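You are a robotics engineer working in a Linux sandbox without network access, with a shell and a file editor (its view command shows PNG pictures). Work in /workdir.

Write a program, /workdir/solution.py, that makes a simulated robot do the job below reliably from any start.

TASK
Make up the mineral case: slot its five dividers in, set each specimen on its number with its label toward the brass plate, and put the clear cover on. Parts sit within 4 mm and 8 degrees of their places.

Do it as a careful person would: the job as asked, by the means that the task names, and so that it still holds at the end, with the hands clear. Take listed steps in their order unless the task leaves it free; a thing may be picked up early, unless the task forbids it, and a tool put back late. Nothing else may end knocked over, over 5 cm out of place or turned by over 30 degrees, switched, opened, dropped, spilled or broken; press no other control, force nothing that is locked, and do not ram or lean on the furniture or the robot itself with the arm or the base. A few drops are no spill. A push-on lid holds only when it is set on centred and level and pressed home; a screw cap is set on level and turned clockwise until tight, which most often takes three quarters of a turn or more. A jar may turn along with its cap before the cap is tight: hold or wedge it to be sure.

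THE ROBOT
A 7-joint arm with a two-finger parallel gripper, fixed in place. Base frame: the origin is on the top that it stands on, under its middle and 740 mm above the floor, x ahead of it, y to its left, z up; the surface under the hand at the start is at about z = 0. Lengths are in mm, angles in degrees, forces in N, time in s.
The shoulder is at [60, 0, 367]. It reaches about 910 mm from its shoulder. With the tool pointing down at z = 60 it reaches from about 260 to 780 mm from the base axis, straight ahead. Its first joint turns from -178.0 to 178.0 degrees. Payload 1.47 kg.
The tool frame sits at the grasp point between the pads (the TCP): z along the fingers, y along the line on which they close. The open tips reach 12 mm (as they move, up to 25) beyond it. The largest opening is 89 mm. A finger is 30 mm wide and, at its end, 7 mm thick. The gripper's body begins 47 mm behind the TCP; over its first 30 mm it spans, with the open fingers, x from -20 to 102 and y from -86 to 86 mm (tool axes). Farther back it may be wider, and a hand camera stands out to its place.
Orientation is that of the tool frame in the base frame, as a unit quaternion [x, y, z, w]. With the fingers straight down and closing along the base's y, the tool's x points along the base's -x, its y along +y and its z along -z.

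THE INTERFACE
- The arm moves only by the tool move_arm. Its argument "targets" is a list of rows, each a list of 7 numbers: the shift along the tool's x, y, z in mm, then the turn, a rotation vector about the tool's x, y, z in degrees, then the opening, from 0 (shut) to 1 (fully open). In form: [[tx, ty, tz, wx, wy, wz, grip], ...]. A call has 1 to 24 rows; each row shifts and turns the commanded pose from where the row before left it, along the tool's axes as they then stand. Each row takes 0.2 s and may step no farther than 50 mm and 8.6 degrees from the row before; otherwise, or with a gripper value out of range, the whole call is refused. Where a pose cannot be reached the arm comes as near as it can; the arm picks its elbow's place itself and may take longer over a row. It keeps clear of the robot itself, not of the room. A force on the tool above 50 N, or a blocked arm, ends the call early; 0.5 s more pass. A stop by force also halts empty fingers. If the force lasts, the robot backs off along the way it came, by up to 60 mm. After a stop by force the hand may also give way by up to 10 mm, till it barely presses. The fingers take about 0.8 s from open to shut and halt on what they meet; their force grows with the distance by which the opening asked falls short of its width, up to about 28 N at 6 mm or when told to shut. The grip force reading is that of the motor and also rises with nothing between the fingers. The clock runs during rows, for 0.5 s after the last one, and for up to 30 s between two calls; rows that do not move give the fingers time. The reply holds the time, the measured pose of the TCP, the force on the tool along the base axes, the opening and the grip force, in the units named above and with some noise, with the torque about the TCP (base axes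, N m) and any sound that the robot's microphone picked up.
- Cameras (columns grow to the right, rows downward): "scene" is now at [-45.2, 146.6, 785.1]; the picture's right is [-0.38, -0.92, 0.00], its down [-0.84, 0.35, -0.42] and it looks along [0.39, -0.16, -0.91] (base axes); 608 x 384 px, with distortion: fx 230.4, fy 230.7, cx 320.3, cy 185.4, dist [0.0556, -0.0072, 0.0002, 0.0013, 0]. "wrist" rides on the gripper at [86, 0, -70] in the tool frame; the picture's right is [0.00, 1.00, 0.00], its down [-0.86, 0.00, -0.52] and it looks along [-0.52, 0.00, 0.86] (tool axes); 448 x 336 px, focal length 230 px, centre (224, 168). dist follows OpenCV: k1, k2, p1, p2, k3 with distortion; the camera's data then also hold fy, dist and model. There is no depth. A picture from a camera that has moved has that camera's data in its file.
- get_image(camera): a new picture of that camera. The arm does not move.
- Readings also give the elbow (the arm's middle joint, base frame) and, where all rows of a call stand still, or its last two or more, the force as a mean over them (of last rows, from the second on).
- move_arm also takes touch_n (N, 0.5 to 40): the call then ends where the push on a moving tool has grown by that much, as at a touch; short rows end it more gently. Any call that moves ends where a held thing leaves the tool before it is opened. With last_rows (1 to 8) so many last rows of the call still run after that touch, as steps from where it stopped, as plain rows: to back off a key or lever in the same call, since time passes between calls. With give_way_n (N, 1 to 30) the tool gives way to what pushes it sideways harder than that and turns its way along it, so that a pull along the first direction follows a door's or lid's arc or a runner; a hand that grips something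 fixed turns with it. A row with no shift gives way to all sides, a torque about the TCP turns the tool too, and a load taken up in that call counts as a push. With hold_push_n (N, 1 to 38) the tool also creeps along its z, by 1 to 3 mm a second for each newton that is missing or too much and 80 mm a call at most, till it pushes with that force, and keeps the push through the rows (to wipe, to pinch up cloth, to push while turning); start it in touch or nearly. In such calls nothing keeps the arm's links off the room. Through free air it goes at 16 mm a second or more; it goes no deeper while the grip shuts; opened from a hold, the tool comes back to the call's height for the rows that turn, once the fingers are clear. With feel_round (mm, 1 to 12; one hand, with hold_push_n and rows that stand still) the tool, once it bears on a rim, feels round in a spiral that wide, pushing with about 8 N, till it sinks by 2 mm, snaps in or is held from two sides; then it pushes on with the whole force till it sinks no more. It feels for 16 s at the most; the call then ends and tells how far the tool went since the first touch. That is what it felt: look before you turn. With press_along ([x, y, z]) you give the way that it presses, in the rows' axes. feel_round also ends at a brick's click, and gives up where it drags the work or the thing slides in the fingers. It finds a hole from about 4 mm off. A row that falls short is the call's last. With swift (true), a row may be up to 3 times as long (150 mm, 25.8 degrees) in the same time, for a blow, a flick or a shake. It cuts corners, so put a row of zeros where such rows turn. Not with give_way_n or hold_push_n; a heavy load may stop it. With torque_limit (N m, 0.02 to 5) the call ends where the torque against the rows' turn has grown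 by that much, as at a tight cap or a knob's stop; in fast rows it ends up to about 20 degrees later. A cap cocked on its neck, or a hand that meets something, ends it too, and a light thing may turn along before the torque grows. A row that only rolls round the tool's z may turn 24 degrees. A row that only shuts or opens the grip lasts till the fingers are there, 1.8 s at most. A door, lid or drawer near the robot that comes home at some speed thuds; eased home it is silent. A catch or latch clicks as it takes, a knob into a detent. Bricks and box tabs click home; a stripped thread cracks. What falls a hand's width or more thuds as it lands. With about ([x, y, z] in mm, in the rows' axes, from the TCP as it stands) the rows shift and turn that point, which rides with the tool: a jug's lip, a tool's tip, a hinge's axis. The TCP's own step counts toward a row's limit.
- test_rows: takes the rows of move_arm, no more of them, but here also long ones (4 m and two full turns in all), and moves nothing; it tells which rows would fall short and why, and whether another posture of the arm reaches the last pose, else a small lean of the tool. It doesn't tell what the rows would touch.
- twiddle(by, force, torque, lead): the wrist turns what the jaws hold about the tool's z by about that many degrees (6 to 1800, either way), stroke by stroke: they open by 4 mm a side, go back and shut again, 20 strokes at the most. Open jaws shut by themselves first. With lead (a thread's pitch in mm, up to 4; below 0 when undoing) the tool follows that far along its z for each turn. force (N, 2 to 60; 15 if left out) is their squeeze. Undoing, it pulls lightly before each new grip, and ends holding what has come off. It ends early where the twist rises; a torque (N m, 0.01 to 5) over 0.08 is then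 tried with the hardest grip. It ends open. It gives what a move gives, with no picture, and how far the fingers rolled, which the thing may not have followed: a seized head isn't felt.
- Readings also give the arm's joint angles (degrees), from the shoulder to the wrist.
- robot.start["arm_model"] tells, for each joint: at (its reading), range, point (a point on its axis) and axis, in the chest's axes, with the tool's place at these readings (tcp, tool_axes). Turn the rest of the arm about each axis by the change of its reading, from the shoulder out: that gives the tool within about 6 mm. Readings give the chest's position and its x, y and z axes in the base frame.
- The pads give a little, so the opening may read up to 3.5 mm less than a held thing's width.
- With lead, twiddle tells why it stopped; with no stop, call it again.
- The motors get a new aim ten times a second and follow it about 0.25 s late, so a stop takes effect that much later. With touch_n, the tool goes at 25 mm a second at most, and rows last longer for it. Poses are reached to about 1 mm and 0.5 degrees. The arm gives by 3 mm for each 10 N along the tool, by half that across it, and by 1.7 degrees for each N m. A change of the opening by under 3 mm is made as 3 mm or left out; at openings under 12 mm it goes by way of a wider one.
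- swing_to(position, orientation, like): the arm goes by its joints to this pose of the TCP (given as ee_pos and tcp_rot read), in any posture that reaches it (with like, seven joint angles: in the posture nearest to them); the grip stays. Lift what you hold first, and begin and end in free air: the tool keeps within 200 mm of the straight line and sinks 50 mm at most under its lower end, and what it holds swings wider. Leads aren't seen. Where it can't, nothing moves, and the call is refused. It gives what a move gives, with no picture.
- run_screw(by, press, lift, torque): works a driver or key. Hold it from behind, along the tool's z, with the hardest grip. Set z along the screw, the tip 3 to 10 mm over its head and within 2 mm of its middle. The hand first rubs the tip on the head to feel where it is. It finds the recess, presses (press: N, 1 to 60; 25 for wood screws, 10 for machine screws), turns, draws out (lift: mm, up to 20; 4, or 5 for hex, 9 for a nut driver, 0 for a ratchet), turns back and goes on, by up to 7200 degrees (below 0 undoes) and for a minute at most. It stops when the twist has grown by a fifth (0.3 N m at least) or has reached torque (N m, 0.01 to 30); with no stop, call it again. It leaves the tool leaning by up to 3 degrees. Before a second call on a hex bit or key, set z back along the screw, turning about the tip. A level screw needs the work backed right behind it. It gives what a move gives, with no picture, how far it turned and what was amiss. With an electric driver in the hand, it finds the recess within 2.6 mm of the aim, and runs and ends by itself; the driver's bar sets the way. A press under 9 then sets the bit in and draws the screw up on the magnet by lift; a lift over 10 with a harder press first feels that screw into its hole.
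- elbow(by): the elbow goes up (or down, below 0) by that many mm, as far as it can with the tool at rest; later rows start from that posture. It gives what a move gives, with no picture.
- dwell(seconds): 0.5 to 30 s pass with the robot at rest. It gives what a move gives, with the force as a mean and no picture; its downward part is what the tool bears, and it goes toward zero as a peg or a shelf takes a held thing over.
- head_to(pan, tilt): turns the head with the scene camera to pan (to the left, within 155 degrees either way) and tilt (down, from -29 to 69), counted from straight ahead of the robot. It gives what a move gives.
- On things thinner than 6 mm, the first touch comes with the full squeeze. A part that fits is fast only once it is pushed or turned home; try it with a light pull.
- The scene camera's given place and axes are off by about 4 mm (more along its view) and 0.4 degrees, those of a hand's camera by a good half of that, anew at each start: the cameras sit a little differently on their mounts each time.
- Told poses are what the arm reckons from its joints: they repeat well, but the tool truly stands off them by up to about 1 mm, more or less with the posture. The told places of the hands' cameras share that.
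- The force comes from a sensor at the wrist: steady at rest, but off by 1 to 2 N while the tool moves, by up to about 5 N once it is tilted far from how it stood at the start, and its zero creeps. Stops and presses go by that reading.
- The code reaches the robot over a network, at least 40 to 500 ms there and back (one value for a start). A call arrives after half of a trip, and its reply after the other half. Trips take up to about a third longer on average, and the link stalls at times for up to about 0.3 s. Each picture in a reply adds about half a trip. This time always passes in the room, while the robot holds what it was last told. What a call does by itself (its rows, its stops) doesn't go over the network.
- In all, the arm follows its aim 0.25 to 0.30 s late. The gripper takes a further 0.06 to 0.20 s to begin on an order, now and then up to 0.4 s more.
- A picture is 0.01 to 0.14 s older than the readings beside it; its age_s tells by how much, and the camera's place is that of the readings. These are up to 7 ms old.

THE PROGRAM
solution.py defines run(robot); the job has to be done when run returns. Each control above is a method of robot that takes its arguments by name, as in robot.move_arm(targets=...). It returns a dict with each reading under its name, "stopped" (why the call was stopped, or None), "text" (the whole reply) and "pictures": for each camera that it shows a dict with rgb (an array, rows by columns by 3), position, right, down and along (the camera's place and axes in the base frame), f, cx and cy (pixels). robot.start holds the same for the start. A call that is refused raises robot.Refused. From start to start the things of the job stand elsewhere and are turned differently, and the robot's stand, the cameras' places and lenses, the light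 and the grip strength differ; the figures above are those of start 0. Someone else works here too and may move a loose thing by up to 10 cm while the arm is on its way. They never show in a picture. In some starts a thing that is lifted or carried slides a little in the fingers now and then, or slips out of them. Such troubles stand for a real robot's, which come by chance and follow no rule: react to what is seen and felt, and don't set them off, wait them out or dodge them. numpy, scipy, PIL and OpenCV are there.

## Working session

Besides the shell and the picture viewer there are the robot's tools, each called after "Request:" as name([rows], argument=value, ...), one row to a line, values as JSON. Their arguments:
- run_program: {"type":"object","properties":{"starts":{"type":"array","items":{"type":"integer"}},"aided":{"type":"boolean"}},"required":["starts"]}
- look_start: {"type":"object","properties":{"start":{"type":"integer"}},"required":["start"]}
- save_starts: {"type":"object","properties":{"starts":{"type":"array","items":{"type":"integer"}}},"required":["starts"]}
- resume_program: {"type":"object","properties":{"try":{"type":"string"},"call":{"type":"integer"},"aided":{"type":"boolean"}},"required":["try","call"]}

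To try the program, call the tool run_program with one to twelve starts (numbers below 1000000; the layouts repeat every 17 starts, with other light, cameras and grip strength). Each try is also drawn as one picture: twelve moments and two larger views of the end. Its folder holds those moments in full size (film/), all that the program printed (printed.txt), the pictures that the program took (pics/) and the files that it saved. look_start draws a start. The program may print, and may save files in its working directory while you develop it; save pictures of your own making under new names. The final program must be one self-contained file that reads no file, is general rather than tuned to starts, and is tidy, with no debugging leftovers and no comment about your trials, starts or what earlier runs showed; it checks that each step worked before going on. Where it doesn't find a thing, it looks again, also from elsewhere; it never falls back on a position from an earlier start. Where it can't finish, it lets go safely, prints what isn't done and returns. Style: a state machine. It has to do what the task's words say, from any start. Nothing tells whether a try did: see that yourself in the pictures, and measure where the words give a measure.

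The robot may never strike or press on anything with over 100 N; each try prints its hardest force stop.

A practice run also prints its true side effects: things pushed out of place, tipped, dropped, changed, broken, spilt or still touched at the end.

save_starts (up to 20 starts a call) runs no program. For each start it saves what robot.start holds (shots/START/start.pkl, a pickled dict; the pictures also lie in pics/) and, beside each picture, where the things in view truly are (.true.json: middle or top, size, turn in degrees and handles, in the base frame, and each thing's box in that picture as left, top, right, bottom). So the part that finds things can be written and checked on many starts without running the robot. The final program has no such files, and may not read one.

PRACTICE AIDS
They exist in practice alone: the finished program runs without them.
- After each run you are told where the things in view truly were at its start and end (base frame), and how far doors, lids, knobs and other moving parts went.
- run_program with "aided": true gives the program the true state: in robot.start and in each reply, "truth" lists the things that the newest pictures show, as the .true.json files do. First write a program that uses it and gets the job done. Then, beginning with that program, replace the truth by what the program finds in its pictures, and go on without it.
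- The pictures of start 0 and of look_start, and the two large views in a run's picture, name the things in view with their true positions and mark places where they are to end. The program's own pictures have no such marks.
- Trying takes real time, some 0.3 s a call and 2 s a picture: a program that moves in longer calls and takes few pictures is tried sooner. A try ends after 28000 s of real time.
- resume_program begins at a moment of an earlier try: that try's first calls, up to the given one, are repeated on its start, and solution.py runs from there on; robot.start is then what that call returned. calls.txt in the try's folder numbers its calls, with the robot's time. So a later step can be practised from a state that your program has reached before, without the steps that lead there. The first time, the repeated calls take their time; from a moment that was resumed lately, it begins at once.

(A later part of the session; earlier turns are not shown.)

View /workdir/view/a.png

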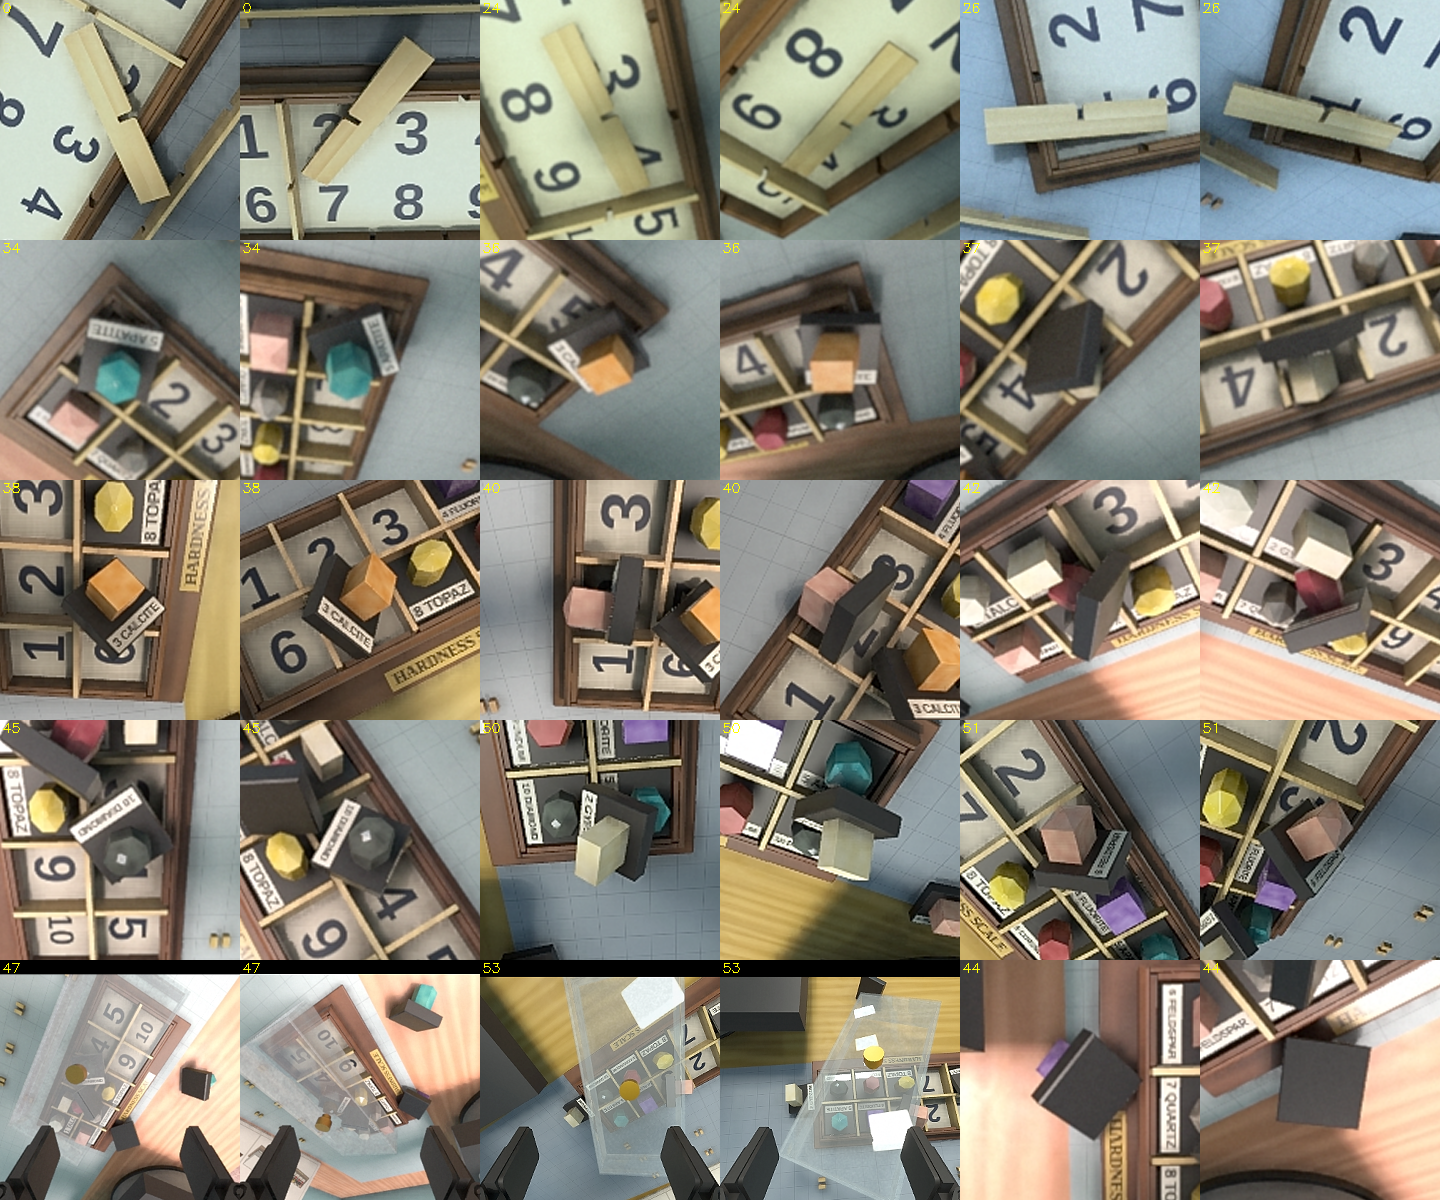

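```bash
cd /workdir && wc -l src/*.py && cat build.py ed.py devwrap.py && cat src/p_job.py
```

```text
   215 src/a_geometry.py
   224 src/b_room.py
   132 src/c_see.py
   138 src/d_fit.py
    32 src/dev.py
   147 src/e_parts.py
   220 src/f_find.py
   245 src/g_plan.py
    97 src/h_stray.py
    63 src/kin.py
    90 src/m_arm.py
   355 src/n_scene.py
   367 src/p_job.py
  2325 total
import glob,sys,base64,re
def lib(extra=()):
    return ''.join(open(f).read() for f in sorted(glob.glob('/workdir/src/[a-z]_*.py')))
if __name__=='__main__':
    src=lib(); args=sys.argv[1:]
    if args==['final']:
        src=re.sub(r'(?m)^ *log(_\w+)?\(.*\n','',src)
    else:
        res=[a for a in args if a.endswith('.pkl')]
        src+='\n_RESUME=%r\n'%(base64.b64encode(open(res[0],'rb').read()) if res else None)
        for f in args:
            if f.endswith('.py'): src+='\n\n'+open(f).read()
    compile(src,'solution','exec')
    open('/workdir/solution.py','w').write(src)
def sub(f,a,b,n=1):
    f='/workdir/'+f; s=open(f).read(); assert s.count(a)>=1,(f,a); open(f,'w').write(s.replace(a,b) if n==0 else s.replace(a,b,n))
def cut(f,a,b,new=''):
    f='/workdir/'+f; s=open(f).read(); i=s.index(a); j=s.index(b,i) if b else len(s); open(f,'w').write(s[:i]+new+s[j:])
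import pickle as _pickle, time as _time
_LOG=open('log.txt','w'); np.set_printoptions(precision=1,suppress=True,linewidth=220)
def log(*a): print('[%d]'%SPY.n,*[('%.2f'%x if isinstance(x,(float,np.floating)) else x) for x in a],file=_LOG,flush=True)
class _Spy:
    def __init__(s,r): s.r=r; s.start=r.start; s.Refused=r.Refused; s.rec=[('start',{},r.start)]; s.n=0; s.truth=[]; s.seen=[]; s.f=open('trace.txt','w')
    def __getattr__(s,name):
        def call(**kw):
            try: o=getattr(s.r,name)(**kw)
            except s.Refused as e:
                print('   REFUSED',name,e,file=s.f,flush=True); raise
            s.n+=1; s.rec.append((name,kw,o))
            if 'truth' in o and name=='get_image': s.truth=o['truth']; s.seen=o['truth']+s.seen[:400]
            if 'ee_pos' in o: print(s.n,name,o['t'],o['ee_pos'],'q',np.round(o['joint angles']).astype(int).tolist(),'F',o['wrist_force'],o['wrist_torque'],'gap',o['finger_gap'],o['grasp_force'],(o['stopped'] or '')[:90],[l for l in o['text'].split('\n') if 'sound' in l or 'hear' in l] or '',file=s.f,flush=True)
            else: print(s.n,name,o['text'][:200],file=s.f,flush=True)
            return o
        return call
_run=run
def run(robot):
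    global SPY
    SPY=_Spy(robot)
    try: _resume(SPY) if _RESUME else _run(SPY)
    except Exception:
        import traceback; log(traceback.format_exc()); print('CRASH')
    finally:
        for k in range(0,len(SPY.rec),150): _pickle.dump(SPY.rec[k:k+150],open('rec%04d.pkl'%k,'wb'))

def err(p,T=None,recent=False):
    T=p.T if T is None else T
    key=MINERALS[p.number][0] if p.kind=='specimen' and p.number is not None else p.kind
    c=[t for t in (SPY.truth if recent else SPY.seen) if key in t['name'] and ('cover' in t['name'])==(key=='cover')]
    if not c: return None
    t=min(c,key=lambda t:np.linalg.norm(t['centre'][:2]-T[:2,3])) if key in('short','specimen') else c[0]
    h=t['size'][2]/2
    return np.r_[apply(T,(0,0,(CRYSTALS[p.number][0]/2 if p.kind=='specimen' and p.number is not None else h)))-t['centre'],wrap(yaw_of(T)-t['yaw'],360 if p.kind=='specimen' else 180),tilt_of(T),t['tilt']]
def log_parts(S):
    for p in S.parts: log(' ',p,p.T[:3,3],round(yaw_of(p.T),1),len(p.pictures),err(p))
def log_state(J):
    S=J.scene
    _pickle.dump(dict(bench=S.room.bench,leaflet=S.room.leaflet.__dict__,case=S.case,digits=S.digits,scale=S.scale,mount=J.arm.mount,q=J.arm.q,grip=J.arm.grip,parts=[(p.kind,p.number,p.T,p.seated) for p in S.parts]),open('state%04d.pkl'%SPY.n,'wb'))

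def _resume(robot):
    import base64
    d=_pickle.loads(base64.b64decode(_RESUME))
    J=Job.__new__(Job); J.arm=arm=Arm(robot); arm.mount=d['mount']; arm.grip=d['grip']
    _fb,_P=find_bench,Picture
    globals()['find_bench']=lambda p:(1,d['bench']); globals()['Picture']=lambda *a,**k:None
    st=robot.start; robot.start=dict(st,pictures=dict(scene=None,wrist=None))
    J.__init__(robot); globals()['find_bench']=_fb; globals()['Picture']=_P
    J.arm.mount=d['mount']; J.arm.grip=d['grip']; S=J.scene; S.room.slack=0; S.room.set_pegs(); S.room.leaflet.__dict__=d['leaflet']; S.scale=d['scale']; S.shapes=make_shapes(S.scale)
    S.expect_anything(False); S.digits=d['digits']; S.case=S.case_origin=d['case']; S.place_case(d['case'])
    for k,n,T,seated in d['parts']:
        p=Part(k,T); p.number=n; p.seated=seated; S.parts.append(p); S.place(p,T)
    J.run(J.choose)

def err_case(T):
    c=[t for t in SPY.truth if t['name']=='mineral case']
    return np.r_[apply(T,(0,-6,9.5))-c[0]['centre'],wrap(yaw_of(T)-c[0]['yaw'])] if c else None
def log_picture(J,tag):
    J.arm.picture(); log('  '+tag,'err',err(J.part,J.arm.T@inv(J.hold) if J.hold is not None else None,True))

def log_end(S):
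    out=[]
    for p in S.parts:
        e=err(p,S.seat(p),True)
        if e is None: out.append(str(p)+' unseen')
        elif p.kind=='cover' or np.linalg.norm(e[:3])>2.8 or abs(e[3])>4 or e[5]>2: out.append((str(p),np.round(e,1).tolist()))
    return out


# ---------------------------------------------------------------- the job

ORDER = ('short', 'long', 'specimen', 'cover')
RIM = {'short': 13.0, 'long': 18.0, 'specimen': 18.0, 'cover': 13.0}     # heights over a seat at which a part may catch
HOME = {'short': 7.5, 'long': 5.0, 'specimen': 10.5, 'cover': 4.5}       # ... and below which it is in
NUDGES = ((0, 0), (1.2, 0), (-1.2, 0), (0, 1.1), (0, -1.1), (2.4, 0), (-2.4, 0), (0, 0),
          (1.4, 1.3), (-1.4, -1.3), (1.4, -1.3), (-1.4, 1.3), (3.6, 0), (-3.6, 0), (0, 2.3), (0, -2.3))
# How far a held part may be from where it was gripped, along and about the pads' width, the closing line and the upright.
SWAY = {'short': (0.3, 0.4, 0.3, 0.4, 0.4, 0.4), 'long': (0.3, 0.4, 0.3, 0.4, 0.3, 0.3),
        'specimen': (0.3, 0.7, 0.3, 0.7, 0.6, 1.2), 'cover': (0.5, 0.5, 0.6, 0.5, 1.5, 1.5)}
SLIDE = {'short': (0.8, 0.4, 3, 0.5, 3, 0.5), 'long': (0.8, 0.4, 3, 0.5, 3, 0.5),
         'specimen': (0.8, 0.7, 2.5, 1.5, 3, 2), 'cover': (1, 0.7, 3, 1, 4, 4)}
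SETTLE = {'short': (0.5, 1, 0.2, 0.2, 0.2, 2), 'long': (0.5, 1, 0.2, 0.2, 0.2, 1),
          'specimen': (1.5, 1.5, 0.5, 5, 1.5, 8), 'cover': (1.5, 1.5, 0.3, 0.3, 0.3, 1.5)}
MOST_SETBACKS, MOST_SEARCHES = 30, 2


class Job:
    """The state machine: each state is a method that returns the next one."""

    def __init__(self, robot):
        self.arm = Arm(robot)
        self.scene = Scene(self.arm)
        self.room = self.scene.room
        self.part = self.plan = self.way = self.hover = None
        self.hold = self.gripped = self.held_gap = None     # the tool's pose in a held part's frame, now and at first
        self.hints, self.reviewed = [], set()
        self.setbacks = self.vain_searches = 0

    def run(self, state=None):
        state = state or self.survey_room
        while state is not None:
            log('STATE', state.__name__, self.part or '')
            try:
                state = state()
            except (Setback, self.arm.robot.Refused) as setback:
                log('SETBACK', setback, self.arm.T[:3, 3])
                self.setbacks += 1
                state = self.recover if self.setbacks < MOST_SETBACKS else self.give_up if state != self.give_up else self.report

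    def survey_room(self):
        self.scene.measure_room()
        return self.survey_case

    def survey_case(self):
        self.scene.measure_case()
        log('cal', self.arm.mount[:3, 3], self.scene.case[:3, 3], yaw_of(self.scene.case), '%.4f' % self.scene.scale)
        return self.search

    def search(self):
        """Looks for the parts that are not accounted for."""
        scene = self.scene
        scene.expect_anything(True)
        self.arm.open_to(FULL_OPENING)
        self.vain_searches += not scene.find_parts(self.hints)
        scene.expect_anything(False)
        log('  found again', not scene.missing(), scene.parts[-1], scene.parts[-1].T[:3, 3], err(scene.parts[-1]))
        return self.choose if self.hints else self.feel_table

    def feel_table(self):
        """Touches a free spot of the table, whose height the pictures give less well."""
        arm, room = self.arm, self.room
        arm.open_to(18)
        for spot in free_spots(room, Part('specimen', None), self.scene.case)[:4]:
            options = []
            for yaw in range(0, 360, 45):
                T = pose(tool_down(yaw), spot + tip_reach(arm.gap) * UP)
                if all_clear(room, [raised(T, 60), raised(T, 12)], arm.gap, 8):
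                    best = room.posture([raised(T, 60), T], arm.q)
                    options += [(*best, T)] if best else []
            _, q, T = min(options, key=lambda option: option[0], default=(0, None, None))
            if q is not None and arm.travel(room, q):
                touched = not arm.feel(raised(T, 6), 4) and arm.feel(raised(T, -6), 2.5, 1.0)
                felt = arm.T[2, 3] - tip_reach(arm.gap)
                log('felt', felt, 'seen', room.table, arm.force, arm.gap)
                arm.line(raised(T, 60))
                if touched and abs(felt - room.table) < 4 and self.scene.calibrate(self.scene.case, felt):
                    log('cal', self.arm.mount[:3, 3], self.scene.case[:3, 3], yaw_of(self.scene.case), '%.4f' % self.scene.scale)
                    log_parts(self.scene)
                    break
        return self.choose

    def choose(self):
        """Picks the next part in the leaflet's order, and a plan for it."""
        scene, self.part = self.scene, None
        log_state(self)
        kind = next((kind for kind in ORDER if len(scene.seated(kind)) < WANTED[kind]), None)
        if kind not in HALF_LENGTH and kind not in self.reviewed:
            self.reviewed.add(kind)
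            return self.review
        if kind is None:
            return self.finish
        if head_room(self.room, scene.case) < 5 and self.can_shift_case():
            return self.shift_case
        waiting = [part for part in scene.parts if part.kind == kind and not part.seated]
        if not waiting:
            self.hints = [scene.case[:3, 3]]
            return self.search if self.vain_searches < MOST_SEARCHES else self.give_up

        def elbow_room(number):
            return PLATE.distance((scene.case @ seat_in_case(kind, number, 1.0))[:3, 3])

        for part in waiting if kind == 'short' else ():
            part.number = min(set(range(WANTED[kind])) - {other.number for other in scene.seated(kind)}, key=elbow_room)
        for part in sorted(waiting, key=lambda part: (elbow_room(part.number), apart(part.T, scene.seat(part)))):
            plan = make_plan(self.room, part, scene.seat(part), self.arm.q)
            if plan is not None:
                self.part, self.plan = part, plan
                if plan.final:
                    plan.goal = inv(scene.case) @ plan.goal
                log('plan', part, self.plan.grip.name, self.plan.cost, self.plan.final)
                return self.approach
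        log('NO PLAN', [(str(part), part.T[:2, 3]) for part in waiting])
        if any(part.shunned for part in waiting):
            for part in waiting:
                part.shunned = []
            raise Setback('every grip has been tried')
        return self.shift_case if self.can_shift_case() else self.give_up

    def can_shift_case(self):
        scene = self.scene
        self.plan = plan_to_shift(self.room, scene.case, scene.case_origin, scene.seated(), self.arm.q)
        return self.plan is not None

    def shift_case(self):
        """Draws the case a little way out from under the robot's plate."""
        arm, scene, plan = self.arm, self.scene, self.plan
        _, at, there, above = plan.take.poses
        arm.open_to(plan.grip.opening)
        if not arm.travel(self.room, plan.take.q):
            raise Setback('there is no way to the case')
        if not scene.follow_case(arm.picture()):
            scene.find_case()
            return self.choose
        if arm.feel(at, 4):
            raise Setback('the fingers met something')
        arm.open_to(0)
        arm.feel(there, 20, 3)
        log('NOTE shifted', plan.grip.name, arm.T[:3, 3] - at[:3, 3], arm.gap, arm.force, arm.stopped)
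        scene.place_case(shifted(scene.case, (arm.T[:3, 3] - at[:3, 3]) * (1, 1, 0)))
        arm.open_to(plan.grip.opening)
        arm.line(raised(arm.T, above[2, 3] - arm.T[2, 3]))
        if not scene.follow_case(arm.picture()):
            scene.find_case()
        if apart(scene.case, plan.goal) > 5:
            raise Setback('the case has not come along')
        return self.choose

    def approach(self):
        """Brings the open fingers before the part, and makes sure of its place."""
        arm, scene, part = self.arm, self.scene, self.part
        arm.open_to(self.plan.grip.opening)
        if not arm.travel(self.room, self.plan.take.q):
            part.shunned.append(self.plan.grip.name)
            log('no way to the stand-off')
            return self.choose
        fit = scene.fit(part, [arm.picture()], 2.0)
        log('  standoff', fit.quality, fit.count, fit.move, 'err', err(part, fit.T, True))
        if not fit.good:
            raise Setback('it is gone')
        self.way = [fit.T @ inv(part.T) @ T for T in self.plan.take.poses]
        scene.place(part, fit.T)
        return self.take

    def take(self):
        arm, scene, part, grip = self.arm, self.scene, self.part, self.plan.grip
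        before, at, *lift = self.way
        if arm.feel(between(before, at, 0.8), 4) or arm.feel(at, 4):
            log('  touched on the way down', (inv(at) @ arm.T)[:3, 3], arm.force)
            raise Setback('the fingers met something')
        fit = scene.fit(part, [arm.picture()], 1.0)
        log('  between', fit.quality, fit.count, fit.move, 'err', err(part, fit.T, True))
        if fit.count >= 6 and fit.quality < 0.25:
            raise Setback('it is not between the fingers')
        arm.open_to(0)
        log('  closed', arm.gap, grip.width, arm.force, (inv(at) @ arm.T)[:3, 3])
        if abs(arm.gap - grip.width) > min(6, grip.width / 2):
            raise Setback('the fingers have not shut on it')
        picture = arm.picture()
        level = scene.fit(part, [picture], 1.0)
        turned = self.fit_held(part.T, picture, SETTLE)
        log('  on table', level.quality, level.count, level.move, 'turned', turned.quality, turned.move, 'err', err(part, level.T, True), 'or', err(part, turned.T, True))
        if max(level.quality, turned.quality) > 0.4:
            part.T = turned.T if turned.quality > level.quality + 0.16 else level.T
        self.hold = self.gripped = inv(part.T) @ arm.T
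        self.held_gap = arm.gap
        del self.room.things[part]
        for T in lift:
            arm.line(T, 10)
        self.check_hold(arm.picture())
        return self.carry

    def holding(self):
        return self.hold is not None and abs(self.arm.gap - self.held_gap) < min(4.0, self.held_gap / 2)

    def fit_held(self, guess, picture, spread):
        tool, part = self.arm.T, self.part
        pinch = upright(*apply(tool, (0, 0, tip_reach(self.arm.gap) - 7)), closing_yaw(tool))
        return Fit(self.scene.shapes[part.kind], guess, [picture], spread[part.kind], pinch, self.scene.hiders(part))

    def check_hold(self, picture):
        """Makes sure that the part is still in the fingers, and notes it if it has slid there."""
        if not self.holding():
            raise Setback('it has left the fingers')
        part, tool = self.part, self.arm.T
        steady, slid = (self.fit_held(tool @ inv(self.gripped), picture, spread) for spread in (SWAY, SLIDE))
        log('  hold', steady.quality, steady.count, steady.move, 'slid', slid.quality, slid.count, slid.move, 'gap', self.arm.gap, 'err', err(part, tool @ inv(self.gripped), True), 'then', err(part, steady.T, True), 'or', err(part, slid.T, True))
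        if slid.quality > max(0.4, steady.quality + (0.08 if slid.move[2] < -1.5 else 0.18)):
            self.hold = self.gripped = inv(slid.T) @ tool
            log('  SLID', slid.move, err(part, slid.T, True))
        elif steady.quality > 0.4:
            self.hold = inv(steady.T) @ tool
        self.scene.load = apply(inv(self.hold), part.underside())

    def goal(self):
        """Where the held part is to go."""
        return self.scene.case @ self.plan.goal if self.plan.final else self.plan.goal

    def carry(self):
        arm, scene, part, grip = self.arm, self.scene, self.part, self.plan.grip
        put = (reach_to_set(self.room, part, self.goal(), self.hold, grip, arm.q)
               or reach_to_set(self.room, part, self.goal(), grip.T, grip, arm.q))
        if put is None or not arm.travel(self.room, put.q, scene.load):
            log('no way to carry', put is None)
            return self.put_aside
        self.hover = put.poses[0][2, 3]
        return self.aim

    def sight(self):
        """Checks the held part and the case in one picture; returns whether the case is where it was."""
        picture = self.arm.picture()
        self.check_hold(picture)
        return not self.plan.final or self.scene.follow_case(picture, self.part, self.arm.T @ inv(self.hold))

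    def aim(self):
        if self.sight():
            return self.set_down
        self.scene.find_case()
        return self.carry

    def set_down(self):
        """Lowers the part by feel; where it catches on the way in, tries again a little to one side."""
        arm, part, plan = self.arm, self.part, self.plan
        rim = RIM[part.kind] if plan.final else 6
        for nudge in NUDGES if plan.final else NUDGES[:1]:
            T = shifted(self.goal() @ self.hold, rot(2, closing_yaw(arm.T)) @ (*nudge, 0))
            arm.line(raised(T, arm.aim[2, 3] - T[2, 3]))
            for height, force, step in ((rim + 5, 4, 4.0), (rim - 4, 3, 0.8), (plan.final * plan.grip.early or -2.5, 4, 1.5)):
                if arm.feel(raised(T, height), force, step):
                    break
            short = arm.T[2, 3] - T[2, 3]
            log('  down', nudge, (inv(self.goal()) @ arm.T @ inv(self.hold))[:3, 3], arm.force, arm.gap)
            if not self.holding():
                raise Setback('it has left the fingers')
            if short < HOME[part.kind]:
                return self.let_go
            log_picture(self, 'blocked')
            arm.line(raised(arm.T, max(rim - short, 0) + 22), 10)
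            if not self.sight():
                self.rise()
                return self.aim
        self.rise()
        log('it will not go in')
        if not plan.final:
            self.room.pegs += part.boxes(plan.goal)
        return self.put_aside

    def rise(self):
        self.arm.line(raised(self.arm.T, max(0, self.hover - self.arm.T[2, 3])))

    def put_aside(self):
        """Chooses a free place on the bench for the held part, to take it afresh from there."""
        part, plan = self.part, self.plan
        part.failures += 1
        part.shunned.append(plan.grip.name)
        spot = next(resting_poses(self.room, part, self.hold, plan.grip, self.arm.T, self.arm.q), None)
        if spot is None or part.failures > 5:
            return self.give_up
        plan.goal, plan.final = spot, False
        return self.carry

    def let_go(self):
        arm, scene, part, plan = self.arm, self.scene, self.part, self.plan
        arm.open_to(max(plan.grip.release, arm.gap + 5))
        self.hold = scene.load = None
        scene.place(part, self.goal())
        self.rise()
        picture = arm.picture()
        if plan.final:
            part.seated = True
            scene.follow_case(picture)
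            return self.review if scene.in_seat(part, picture) is False else self.choose
        fit = scene.fit(part, [picture], 2.0)
        log('  staged', fit.quality, fit.count, fit.move, 'err', err(part, fit.T, True))
        if not fit.good:
            raise Setback('it does not stand where it was put')
        scene.place(part, fit.T)
        return self.choose

    def review(self):
        """Looks at the case from several sides until every part in it has been seen in its seat."""
        scene, self.part = self.scene, None
        doubts = dict.fromkeys(scene.seated('cover') or scene.seated(), 0)
        for turn, leans in ((90, (25, 12, 38)), (270, (25, 12, 38)), (0, (25, 38)), (180, (25, 38)), (90, (0, -15))):
            picture = scene.look(apply(scene.case, (0, 0, WALL_TOP)), 220, leans, yaw_of(scene.case) + turn + np.arange(-40, 41, 20))
            if picture is not None and not scene.follow_case(picture):
                scene.find_case()
            elif picture is not None:
                seen = {part: scene.in_seat(part, picture) for part in doubts}
                doubts = {part: count + (seen[part] is False) for part, count in doubts.items() if not seen[part]}
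            if not doubts:
                break
        amiss = [part for part, count in doubts.items() if count > 1]
        for part in amiss:
            log('NOT IN SEAT', part)
            scene.forget(part)
        if amiss:
            self.hints, self.reviewed = [part.T[:3, 3] for part in amiss], set()
            raise Setback('not everything is in its seat')
        return self.choose

    def recover(self):
        """After a setback: gets the hand clear and takes up the job again at the right point."""
        arm, scene, part = self.arm, self.scene, self.part
        if self.holding():
            arm.line(raised(arm.T, max(0, self.room.table + CARRY_HEIGHT - (arm.T @ inv(self.hold))[2, 3])))
            return self.carry
        if arm.grip == 0:
            arm.open_to(loosened(arm.gap))
        if part is not None:
            below = np.r_[arm.T[:2, 3], self.room.table]
            self.hints = list(np.linspace(below, part.T[:3, 3], int(apart(part.T, arm.T) / 200 + 1.5))[::-1])
            scene.forget(part)
        self.hold = scene.load = self.part = None
        arm.line(backed(arm.T, np.clip(self.room.table + 100 - arm.T[2, 3], 0, 70)))
        if scene.case is None:
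            return self.survey_case if scene.room_pictures else self.survey_room
        return self.search if scene.missing() else self.choose

    def finish(self):
        """Takes the hand well clear of the case."""
        self.scene.look(self.scene.case[:3, 3], 380)
        log('DONE', log_end(self.scene))
        return None

    def give_up(self):
        """Sets down whatever is in the fingers, and takes the hand up."""
        arm, self.setbacks = self.arm, MOST_SETBACKS
        start = arm.T
        if self.holding():
            arm.feel(raised(start, self.room.table - 3 - (start @ inv(self.hold))[2, 3]), 3)
        arm.open_to(arm.gap + 10)
        arm.line(raised(start, max(0, self.room.table + 100 - start[2, 3])))
        return self.report

    def report(self):
        left = {kind: WANTED[kind] - len(self.scene.seated(kind)) for kind in ORDER}
        names = {'short': 'short dividers', 'long': 'long divider', 'specimen': 'specimens', 'cover': 'cover'}
        print('Not done:', ', '.join(f'{names[kind]} ({count} not in place)' for kind, count in left.items() if count)
              or 'the last check')
        return None


def run(robot):
    Job(robot).run()
```

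```bash
cd /workdir && cat src/n_scene.py
```

```text
# ---------------------------------------------------------------- knowing where things are

WANTED = {'long': 1, 'specimen': 10, 'cover': 1, 'short': 4}
LEAST_SCORE = {'long': 0.55, 'specimen': 0.35, 'cover': 0.55, 'short': 0.47}
LEAST_QUALITY = {'long': 0.42, 'specimen': 0.4, 'cover': 0.38, 'short': 0.42, 'case': 0.35}
TURN_DOUBT = {'long': 0.4, 'specimen': 2.0, 'cover': 0.4, 'short': 0.8, 'case': 0.4}    # degrees to a millimetre


class Scene:
    """What is known of the room, the case and the parts, and the ways of looking for them."""

    def __init__(self, arm):
        self.arm = arm
        start = arm.robot.start['pictures']
        self.first_pictures = [Picture(start['scene']), Picture(start['wrist'], gap=arm.gap)]
        self.room = Room(find_bench(self.first_pictures)[1])
        self.expect_anything(True)
        self.scale, self.shapes = 1.0, make_shapes(1.0)
        self.case, self.case_origin, self.digits = None, None, []
        self.room_pictures, self.case_pictures = [], []
        self.parts, self.lost = [], []
        self.overviews, self.proposals, self.rejected, self.tried = [], [], [], []
        self.load = None

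    def expect_anything(self, unknown):
        """While parts are unaccounted for, the hand keeps above the height of the tallest."""
        self.room.things.pop('unknown', None)
        if unknown:
            self.room.things['unknown'] = [Box(self.room.bench, (-700, -500, -50), (700, 500, KNOB_TOP - 8))]

    def place(self, part, T):
        part.T = T
        self.room.things[part] = part.boxes()

    def forget(self, part):
        self.room.things.pop(part, None)
        if part in self.parts:
            self.parts.remove(part)
            self.lost.append(part)

    def seated(self, *kinds):
        return [part for part in self.parts if part.seated and part.kind in (kinds or WANTED)]

    def missing(self):
        return [kind for kind, count in WANTED.items() if sum(part.kind == kind for part in self.parts) < count]

    def seat(self, part):
        return self.case @ seat_in_case(part.kind, part.number, self.scale)

    def place_case(self, T):
        for part in self.parts:
            if part.seated:
                self.place(part, T @ inv(self.case) @ part.T)
        self.case = T
        self.room.things['case'] = [Box(T, *self.scale * np.array(bulk)) for bulk in [slab(PLINTH, 0, FLOOR)] + wall_slabs()]

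    def hiders(self, *subjects):
        boxes = [PLATE, COLUMN, self.room.leaflet]
        for name, more in self.room.things.items():
            if name not in (*subjects, 'unknown') and getattr(name, 'kind', None) != 'cover':
                boxes += more
        return boxes

    def fit(self, part, pictures, doubt, guess=None):
        """Fits a part that stands level, within about doubt millimetres of where it is thought to be."""
        spread = (doubt, doubt, 0.25, 0, 0, doubt * TURN_DOUBT[part.kind])
        guess = part.T if guess is None else guess
        near = [box for box in self.hiders(part) if box.distance(guess[:3, 3]) < 200]
        fit = Fit(self.shapes[part.kind], guess, pictures, spread, hiders=near)
        fit.T = upright(*fit.T[:2, 3], guess[2, 3], yaw_of(fit.T))
        fit.good = fit.quality > LEAST_QUALITY[part.kind] and fit.count >= 14
        return fit

    def follow_case(self, picture, held=None, at=None):
        """Corrects the case's pose by a picture; returns False if the picture shows that it is not there.

        held is a part in the hand, and at its pose.
        """
        dividers = self.seated(*HALF_LENGTH)
        veiled = any(part.kind == 'cover' and (part.seated or part is held) for part in self.parts)
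        shape = case_shape(self.scale, self.digits, dividers, veiled)
        hiders = self.hiders('case', *dividers) + (held.boxes(at) if held and not veiled else [])
        near, far = (Fit(shape, self.case, [picture], (doubt, doubt, 0.15, 0, 0, 0.3 * doubt), hiders=hiders)
                     for doubt in (0.6, 4.0))
        log('  case', near.quality, near.count, near.move, 'far', far.quality, far.move, 'err', err_case(near.T))
        fit = far if far.quality > near.quality + 0.05 else near
        if fit.count < 25:
            return True
        if fit.quality > 0.4:
            self.place_case(upright(*fit.T[:2, 3], self.case[2, 3], yaw_of(fit.T)))
        return fit.quality > 0.4

    def find_case(self):
        """Looks for the case around where it was."""
        for distance in (300, 400, 480):
            picture = self.look(apply(self.case, (0, 0, FLOOR)), distance)
            rough = picture and self.spot_case([picture])
            if rough is not None:
                self.place_case(rough)
                picture = self.look(apply(self.case, (0, 0, FLOOR)), 220)
                if picture is not None and self.follow_case(picture):
                    self.case_origin = self.case
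                    return
        raise Setback('the case is gone')

    def in_seat(self, part, picture):
        """Whether a picture shows a part in its seat; None if it doesn't show enough of the seat."""
        shape = self.shapes['label' if part.kind == 'specimen' else part.kind]
        fit = Fit(shape, self.seat(part), [picture], (1.0, 1.0, 0.3, 0, 0, TURN_DOUBT[part.kind]), hiders=self.hiders(part))
        named = clear_best(likeness(picture, fit.T, self.scale)) if part.kind == 'specimen' else None
        log('  seat', part, fit.quality, fit.count, fit.move, named, 'err', err(part, self.seat(part), True))
        if fit.count < 10:
            return None
        return fit.quality > 0.3 and np.abs(fit.move[:2]).max() < 3.3 and named in (None, part.number)

    def look(self, target, distance, leans=(25, 10, 40, -10), yaws=range(0, 360, 20)):
        """A picture of a point from about this distance; None if the hand can't get there."""
        for farther, tries in ((1, leans), (1.25, (25, 5, 45, -15, -35, 65))):
            views = viewpoints(self.room, np.asarray(target), distance * farther, self.arm.gap, tries, yaws, self.arm.q)
            for _, q in views[:2] + views[2:14:3]:
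                if self.arm.travel(self.room, q, self.load):
                    return self.arm.picture()
        return None

    def look_around(self, target, distance, count):
        """Pictures of a point from up to this many directions that lie well apart."""
        target, pictures = np.asarray(target), []
        views = viewpoints(self.room, target, distance, self.arm.gap, (5, 25, 45, -15), range(0, 360, 30), self.arm.q)
        if len(views) < 2 * count:
            views += viewpoints(self.room, target, 1.3 * distance, self.arm.gap, (5, 25, 45, -15, 65, -35), range(0, 360, 30), self.arm.q)

        def merit(view):
            cost, q = view
            sight = unit((tool_pose(q) @ CAMERA_IN_TOOL)[:3, 3] - target)
            novelty = min([np.linalg.norm(sight - unit(picture.eye - target)) for picture in pictures] + [0.55])
            return 20 * novelty - cost / 2 - np.abs(q - self.arm.q).max() / 100

        while views and len(pictures) < count:
            views.sort(key=merit)
            if self.arm.travel(self.room, views.pop()[1], self.load):
                pictures.append(self.arm.picture())
        return pictures

    def overview(self, target, distance):
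        picture = self.look(target, distance)
        if picture is not None:
            self.overviews.append(picture)
        return picture

    def measure_room(self):
        """Finds the bench with its walls and the leaflet, from the middle outward."""
        room, self.overviews = self.room, []
        self.overview(apply(room.bench, (0, -20, 0)), 470)
        room.bench = find_bench(self.first_pictures + self.overviews)[1]
        fit_room(room, self.overviews or self.first_pictures)
        room.slack = 25.0
        for side in (-330, 330):
            self.overview(apply(room.bench, (side, -10, 0)), 470)
        if not self.overviews or fit_room(room, self.overviews) < 0.17:
            self.first_pictures += self.overviews + [self.arm.head_picture(pan) for pan in (-60, 0, 60)]
            room.bench, room.slack = find_bench(self.first_pictures)[1], 45.0
            raise Setback('the mat is not where it seemed to be')
        room.slack, self.room_pictures = 0.0, self.overviews[:]
        self.expect_anything(True)

    def spot_case(self, pictures):
        """The case's rough pose in any of these pictures, or None."""
        fits = []
        for picture in pictures:
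            for _, T in candidates('case', self.room, picture)[:2]:
                for other_way in (0, 180):
                    for shift in (-6, 6):
                        guess = T @ upright(0, shift, 0, other_way)
                        if self.case is None or abs(wrap(yaw_of(guess) - yaw_of(self.case))) < 90:
                            fit = Fit(self.shapes['case'], guess, [picture], (4, 4, 0, 0, 0, 1.5), hiders=(PLATE, COLUMN))
                            digits = len(digit_spots(picture, fit.T)) if fit.quality > 0.3 else 0
                            fits.append((fit.quality * min(1, fit.count / 60) + digits / 40, fit.T))
        score, T = max(fits, key=lambda fit: fit[0], default=(0, None))
        return T if score > LEAST_QUALITY['case'] else None

    def measure_case(self):
        """Looks at the empty case from all sides, which also tells how the camera sits on the hand."""
        rough = self.spot_case(self.overviews)
        while rough is None and (target := self.least_seen(330)) is not None:
            rough = self.spot_case(filter(None, [self.overview(target, 330)]))
        self.case_pictures, self.tried = [], []
        if rough is None:
            raise Setback('the case is not to be seen')
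        middle, heading = apply(rough, (0, 0, FLOOR)), yaw_of(rough)
        for turn, distance, leans in ((90, 200, (0, 12, -15)), (0, 240, (28, 15, 40)), (270, 200, (28, 12, 40)),
                                      (180, 240, (0, 15, -15))):
            picture = self.look(middle, distance, leans, heading + turn + np.array([0, -20, 20, -40, 40]))
            if picture is not None:
                self.case_pictures.append(picture)
        if not (self.case_pictures and len(digit_spots(self.case_pictures[-1], rough)) > 2 and self.calibrate(rough)):
            self.overviews = []
            self.overview(middle, 400)
            raise Setback('the numbers in the case are not clear')

    def calibrate(self, rough, table=None):
        """Sets the camera's seat, the table's height and all that depends on them; returns whether that worked."""
        found = calibrate(self.case_pictures + self.room_pictures, rough, table)
        if found is None or found[3] > 0.2:
            return False
        self.arm.mount, self.case_origin, self.scale, _ = found
        for picture in self.room_pictures + self.case_pictures + self.overviews + sum((p.pictures for p in self.parts), []):
            picture.mount = self.arm.mount
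        self.room.bench[2, 3] = self.case_origin[2, 3]
        fit_room(self.room, self.room_pictures)
        self.room.set_pegs()
        self.shapes, self.digits = make_shapes(self.scale), digit_outlines(self.case_pictures, self.case_origin, self.scale)
        self.place_case(self.case_origin)
        for part in self.parts:
            part.T[2, 3] = self.room.table
            self.place(part, self.fit(part, part.pictures, 1.0).T)
        return True

    def is_taken(self, part):
        """Whether a part would stand inside the case or another part."""
        length, width = np.maximum(2 * np.array(part.slabs()[0][1][:2]) - 7, 1)
        points = plane_grid(raised(part.T, 3), length, width, 4)
        boxes = [boxes[0] for name, boxes in self.room.things.items() if name not in (part, 'unknown')]
        inside = np.array([box.distance(points) < 1.5 for box in boxes]).any(0)
        return inside.mean() > (0.3 if part.kind in HALF_LENGTH else 0.02) or not self.room.on_bench(part.T[:3, 3], 5)

    def propose(self, picture):
        """Notes the places where a picture seems to show parts of the kinds that are missing."""
        for kind in self.missing():
            for score, T in candidates(kind, self.room, picture)[:25]:
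                part = Part(kind, T)
                if score < LEAST_SCORE[kind] or (kind != 'cover' and self.is_taken(part)):
                    continue
                guesses = [T @ upright(0, 0, 0, yaw) for yaw in range(0, 180, 4)] if kind == 'cover' else [T]
                if kind == 'specimen':
                    guesses.append(T @ upright(0, 2 * LABEL_Y, 0, 180))
                fit = max((self.fit(part, [picture], 4 if kind == 'cover' else 2.5, guess) for guess in guesses),
                          key=lambda fit: fit.quality * min(1, fit.count / 45))
                if fit.quality > LEAST_QUALITY[kind] - 0.06:
                    part.T = fit.T
                    self.proposals.append((score + fit.quality, part))

    def next_proposal(self):
        """The most likely of the noted places that is still of interest, or None."""
        missing = self.missing()
        self.proposals = [(merit, part) for merit, part in self.proposals
                          if part.kind in missing and not self.is_taken(part)
                          and not any(kind == part.kind and apart(T, part.T) < 5 for kind, T in self.rejected)]
        if not self.proposals:
            return None
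        kind = min((part.kind for _, part in self.proposals), key=missing.index)
        best = max(merit for merit, part in self.proposals if part.kind == kind)
        likely = [(merit, part) for merit, part in self.proposals if part.kind == kind and merit > min(best, 1.35) - 0.2]
        _, nearest = min(likely, key=lambda proposal: apart(proposal[1].T, self.arm.T))
        _, chosen = max((proposal for proposal in likely if apart(proposal[1].T, nearest.T) < 45), key=lambda p: p[0])
        self.proposals = [(merit, part) for merit, part in self.proposals if part is not chosen]
        return chosen

    def close_view(self, part, attempt):
        heading, sideways = yaw_of(part.T), np.array([0, 15, -15, 30, -30, 180, 195, 165, 210, 150])
        if part.kind == 'specimen':
            leans = ((25, 12, 38), (12, 0, 38), (38, 0, -15))[attempt % 3]
            label = apply(part.T, (0, -6, BASE_HEIGHT))
            yaws = range(0, 360, 20) if attempt == 0 else heading + 90 + np.arange(-80, 81, 20)
            return self.look(label, 185, leans, yaws)
        distance = {'short': 190, 'long': 215, 'cover': 235}[part.kind]
        leans = ((25, 12, 38), (8, 38, -8))[attempt % 2]
        top = apply(part.T, (0, 0, part.slabs()[0][1][2]))
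        picture = self.look(top, distance, leans, heading + 90 + sideways + 40 * (attempt % 2))
        return picture or self.look(top, distance + 50, leans)

    def inspect(self, part):
        """Looks closely at a part, to be sure of it and of its pose; returns whether it is there."""
        part.pictures, doubts, scores = [], 0, 0
        for attempt in range(4):
            picture = self.close_view(part, attempt)
            fit = picture and self.fit(part, [picture], 3.0)
            if not (fit and fit.good) or (part.kind in HALF_LENGTH and not ends_sharply([picture], part.kind, fit.T, self.scale)):
                doubts += 1
                if doubts > 1 + len(part.pictures) or (fit and fit.count > 20 and fit.quality < 0.25):
                    return False
                continue
            part.pictures.append(picture)
            part.T = fit.T if len(part.pictures) == 1 else self.fit(part, part.pictures, 1.0, fit.T).T
            if part.kind == 'specimen':
                seen = likeness(picture, fit.T, self.scale)
                part.number, scores = clear_best(seen), scores + seen
                if part.number is not None:
                    return True
            elif part.kind != 'cover' or len(part.pictures) > 1:
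                return True
        unclaimed = set(range(len(MINERALS))) - {other.number for other in self.parts if other.kind == 'specimen'}
        if part.kind == 'specimen' and len(part.pictures) > 2 and len(unclaimed) == 1:
            part.number = unclaimed.pop()
            return scores[part.number] >= scores.max() - 0.2
        return False

    def admit(self, part):
        """Takes an inspected part into the list, in place of an older record of the same one."""
        for other in self.parts[:]:
            if other.kind == part.kind != 'short' and other.number == part.number:
                self.forget(other)
        for other in self.lost[:]:
            if other.kind == part.kind and (part.kind == 'short' or other.number == part.number):
                part.failures, part.shunned = other.failures, other.shunned
                self.lost.remove(other)
        self.parts.append(part)
        self.place(part, part.T)

    def least_seen(self, distance):
        """The middle of the largest stretch of bench that no overview has shown well; None if none is left."""
        grid = plane_grid(raised(self.room.bench, BASE_HEIGHT), 1200, 860, 20)
        unseen = self.room.on_bench(grid, 22) & (np.linalg.norm(grid - SHOULDER, axis=-1) < 1000)
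        unseen &= PLATE.distance(grid + 70 * UP) > 0
        for picture in self.overviews:
            ray = picture.eye - grid
            near = (np.linalg.norm(ray, axis=-1) < 1.25 * distance) & (unit(ray)[..., 2] > 0.72)
            unseen &= ~ndimage.binary_erosion(picture.covers(grid, self.room) & near, np.ones((3, 3)), border_value=1)
        for target in self.tried:
            unseen &= np.linalg.norm(grid - target, axis=-1) > 70
        if unseen.sum() < 3:
            return None
        density = ndimage.gaussian_filter(unseen.astype(float), distance / 90, mode='constant') * unseen
        self.tried.append(grid[np.unravel_index(np.argmax(density), density.shape)])
        return self.tried[-1]

    def find_parts(self, hints=()):
        """Looks over the bench, again and from nearer, until every part is found; returns whether all are.

        hints are the places to begin with, the likeliest last.
        """
        if hints:
            self.overviews, self.proposals, self.rejected = [], [], []
        fresh, hints, self.tried = self.overviews[:], list(hints), []
        for distance in (470, 330, 250):
            while True:
                for picture in fresh:
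                    self.propose(picture)
                while (part := self.next_proposal()) is not None:
                    guess = part.T
                    if self.inspect(part):
                        self.admit(part)
                    else:
                        self.rejected.append((part.kind, guess))
                        log('rejected', part.kind, guess[:3, 3])
                if not self.missing():
                    return True
                target, farthest = (hints.pop(), 330) if hints else (self.least_seen(distance), distance)
                if target is None:
                    break
                log('overview', farthest, target, self.missing())
                fresh = list(filter(None, [self.overview(target, farthest)]))
            fresh, self.tried, self.rejected = [], [], []
        return False
```

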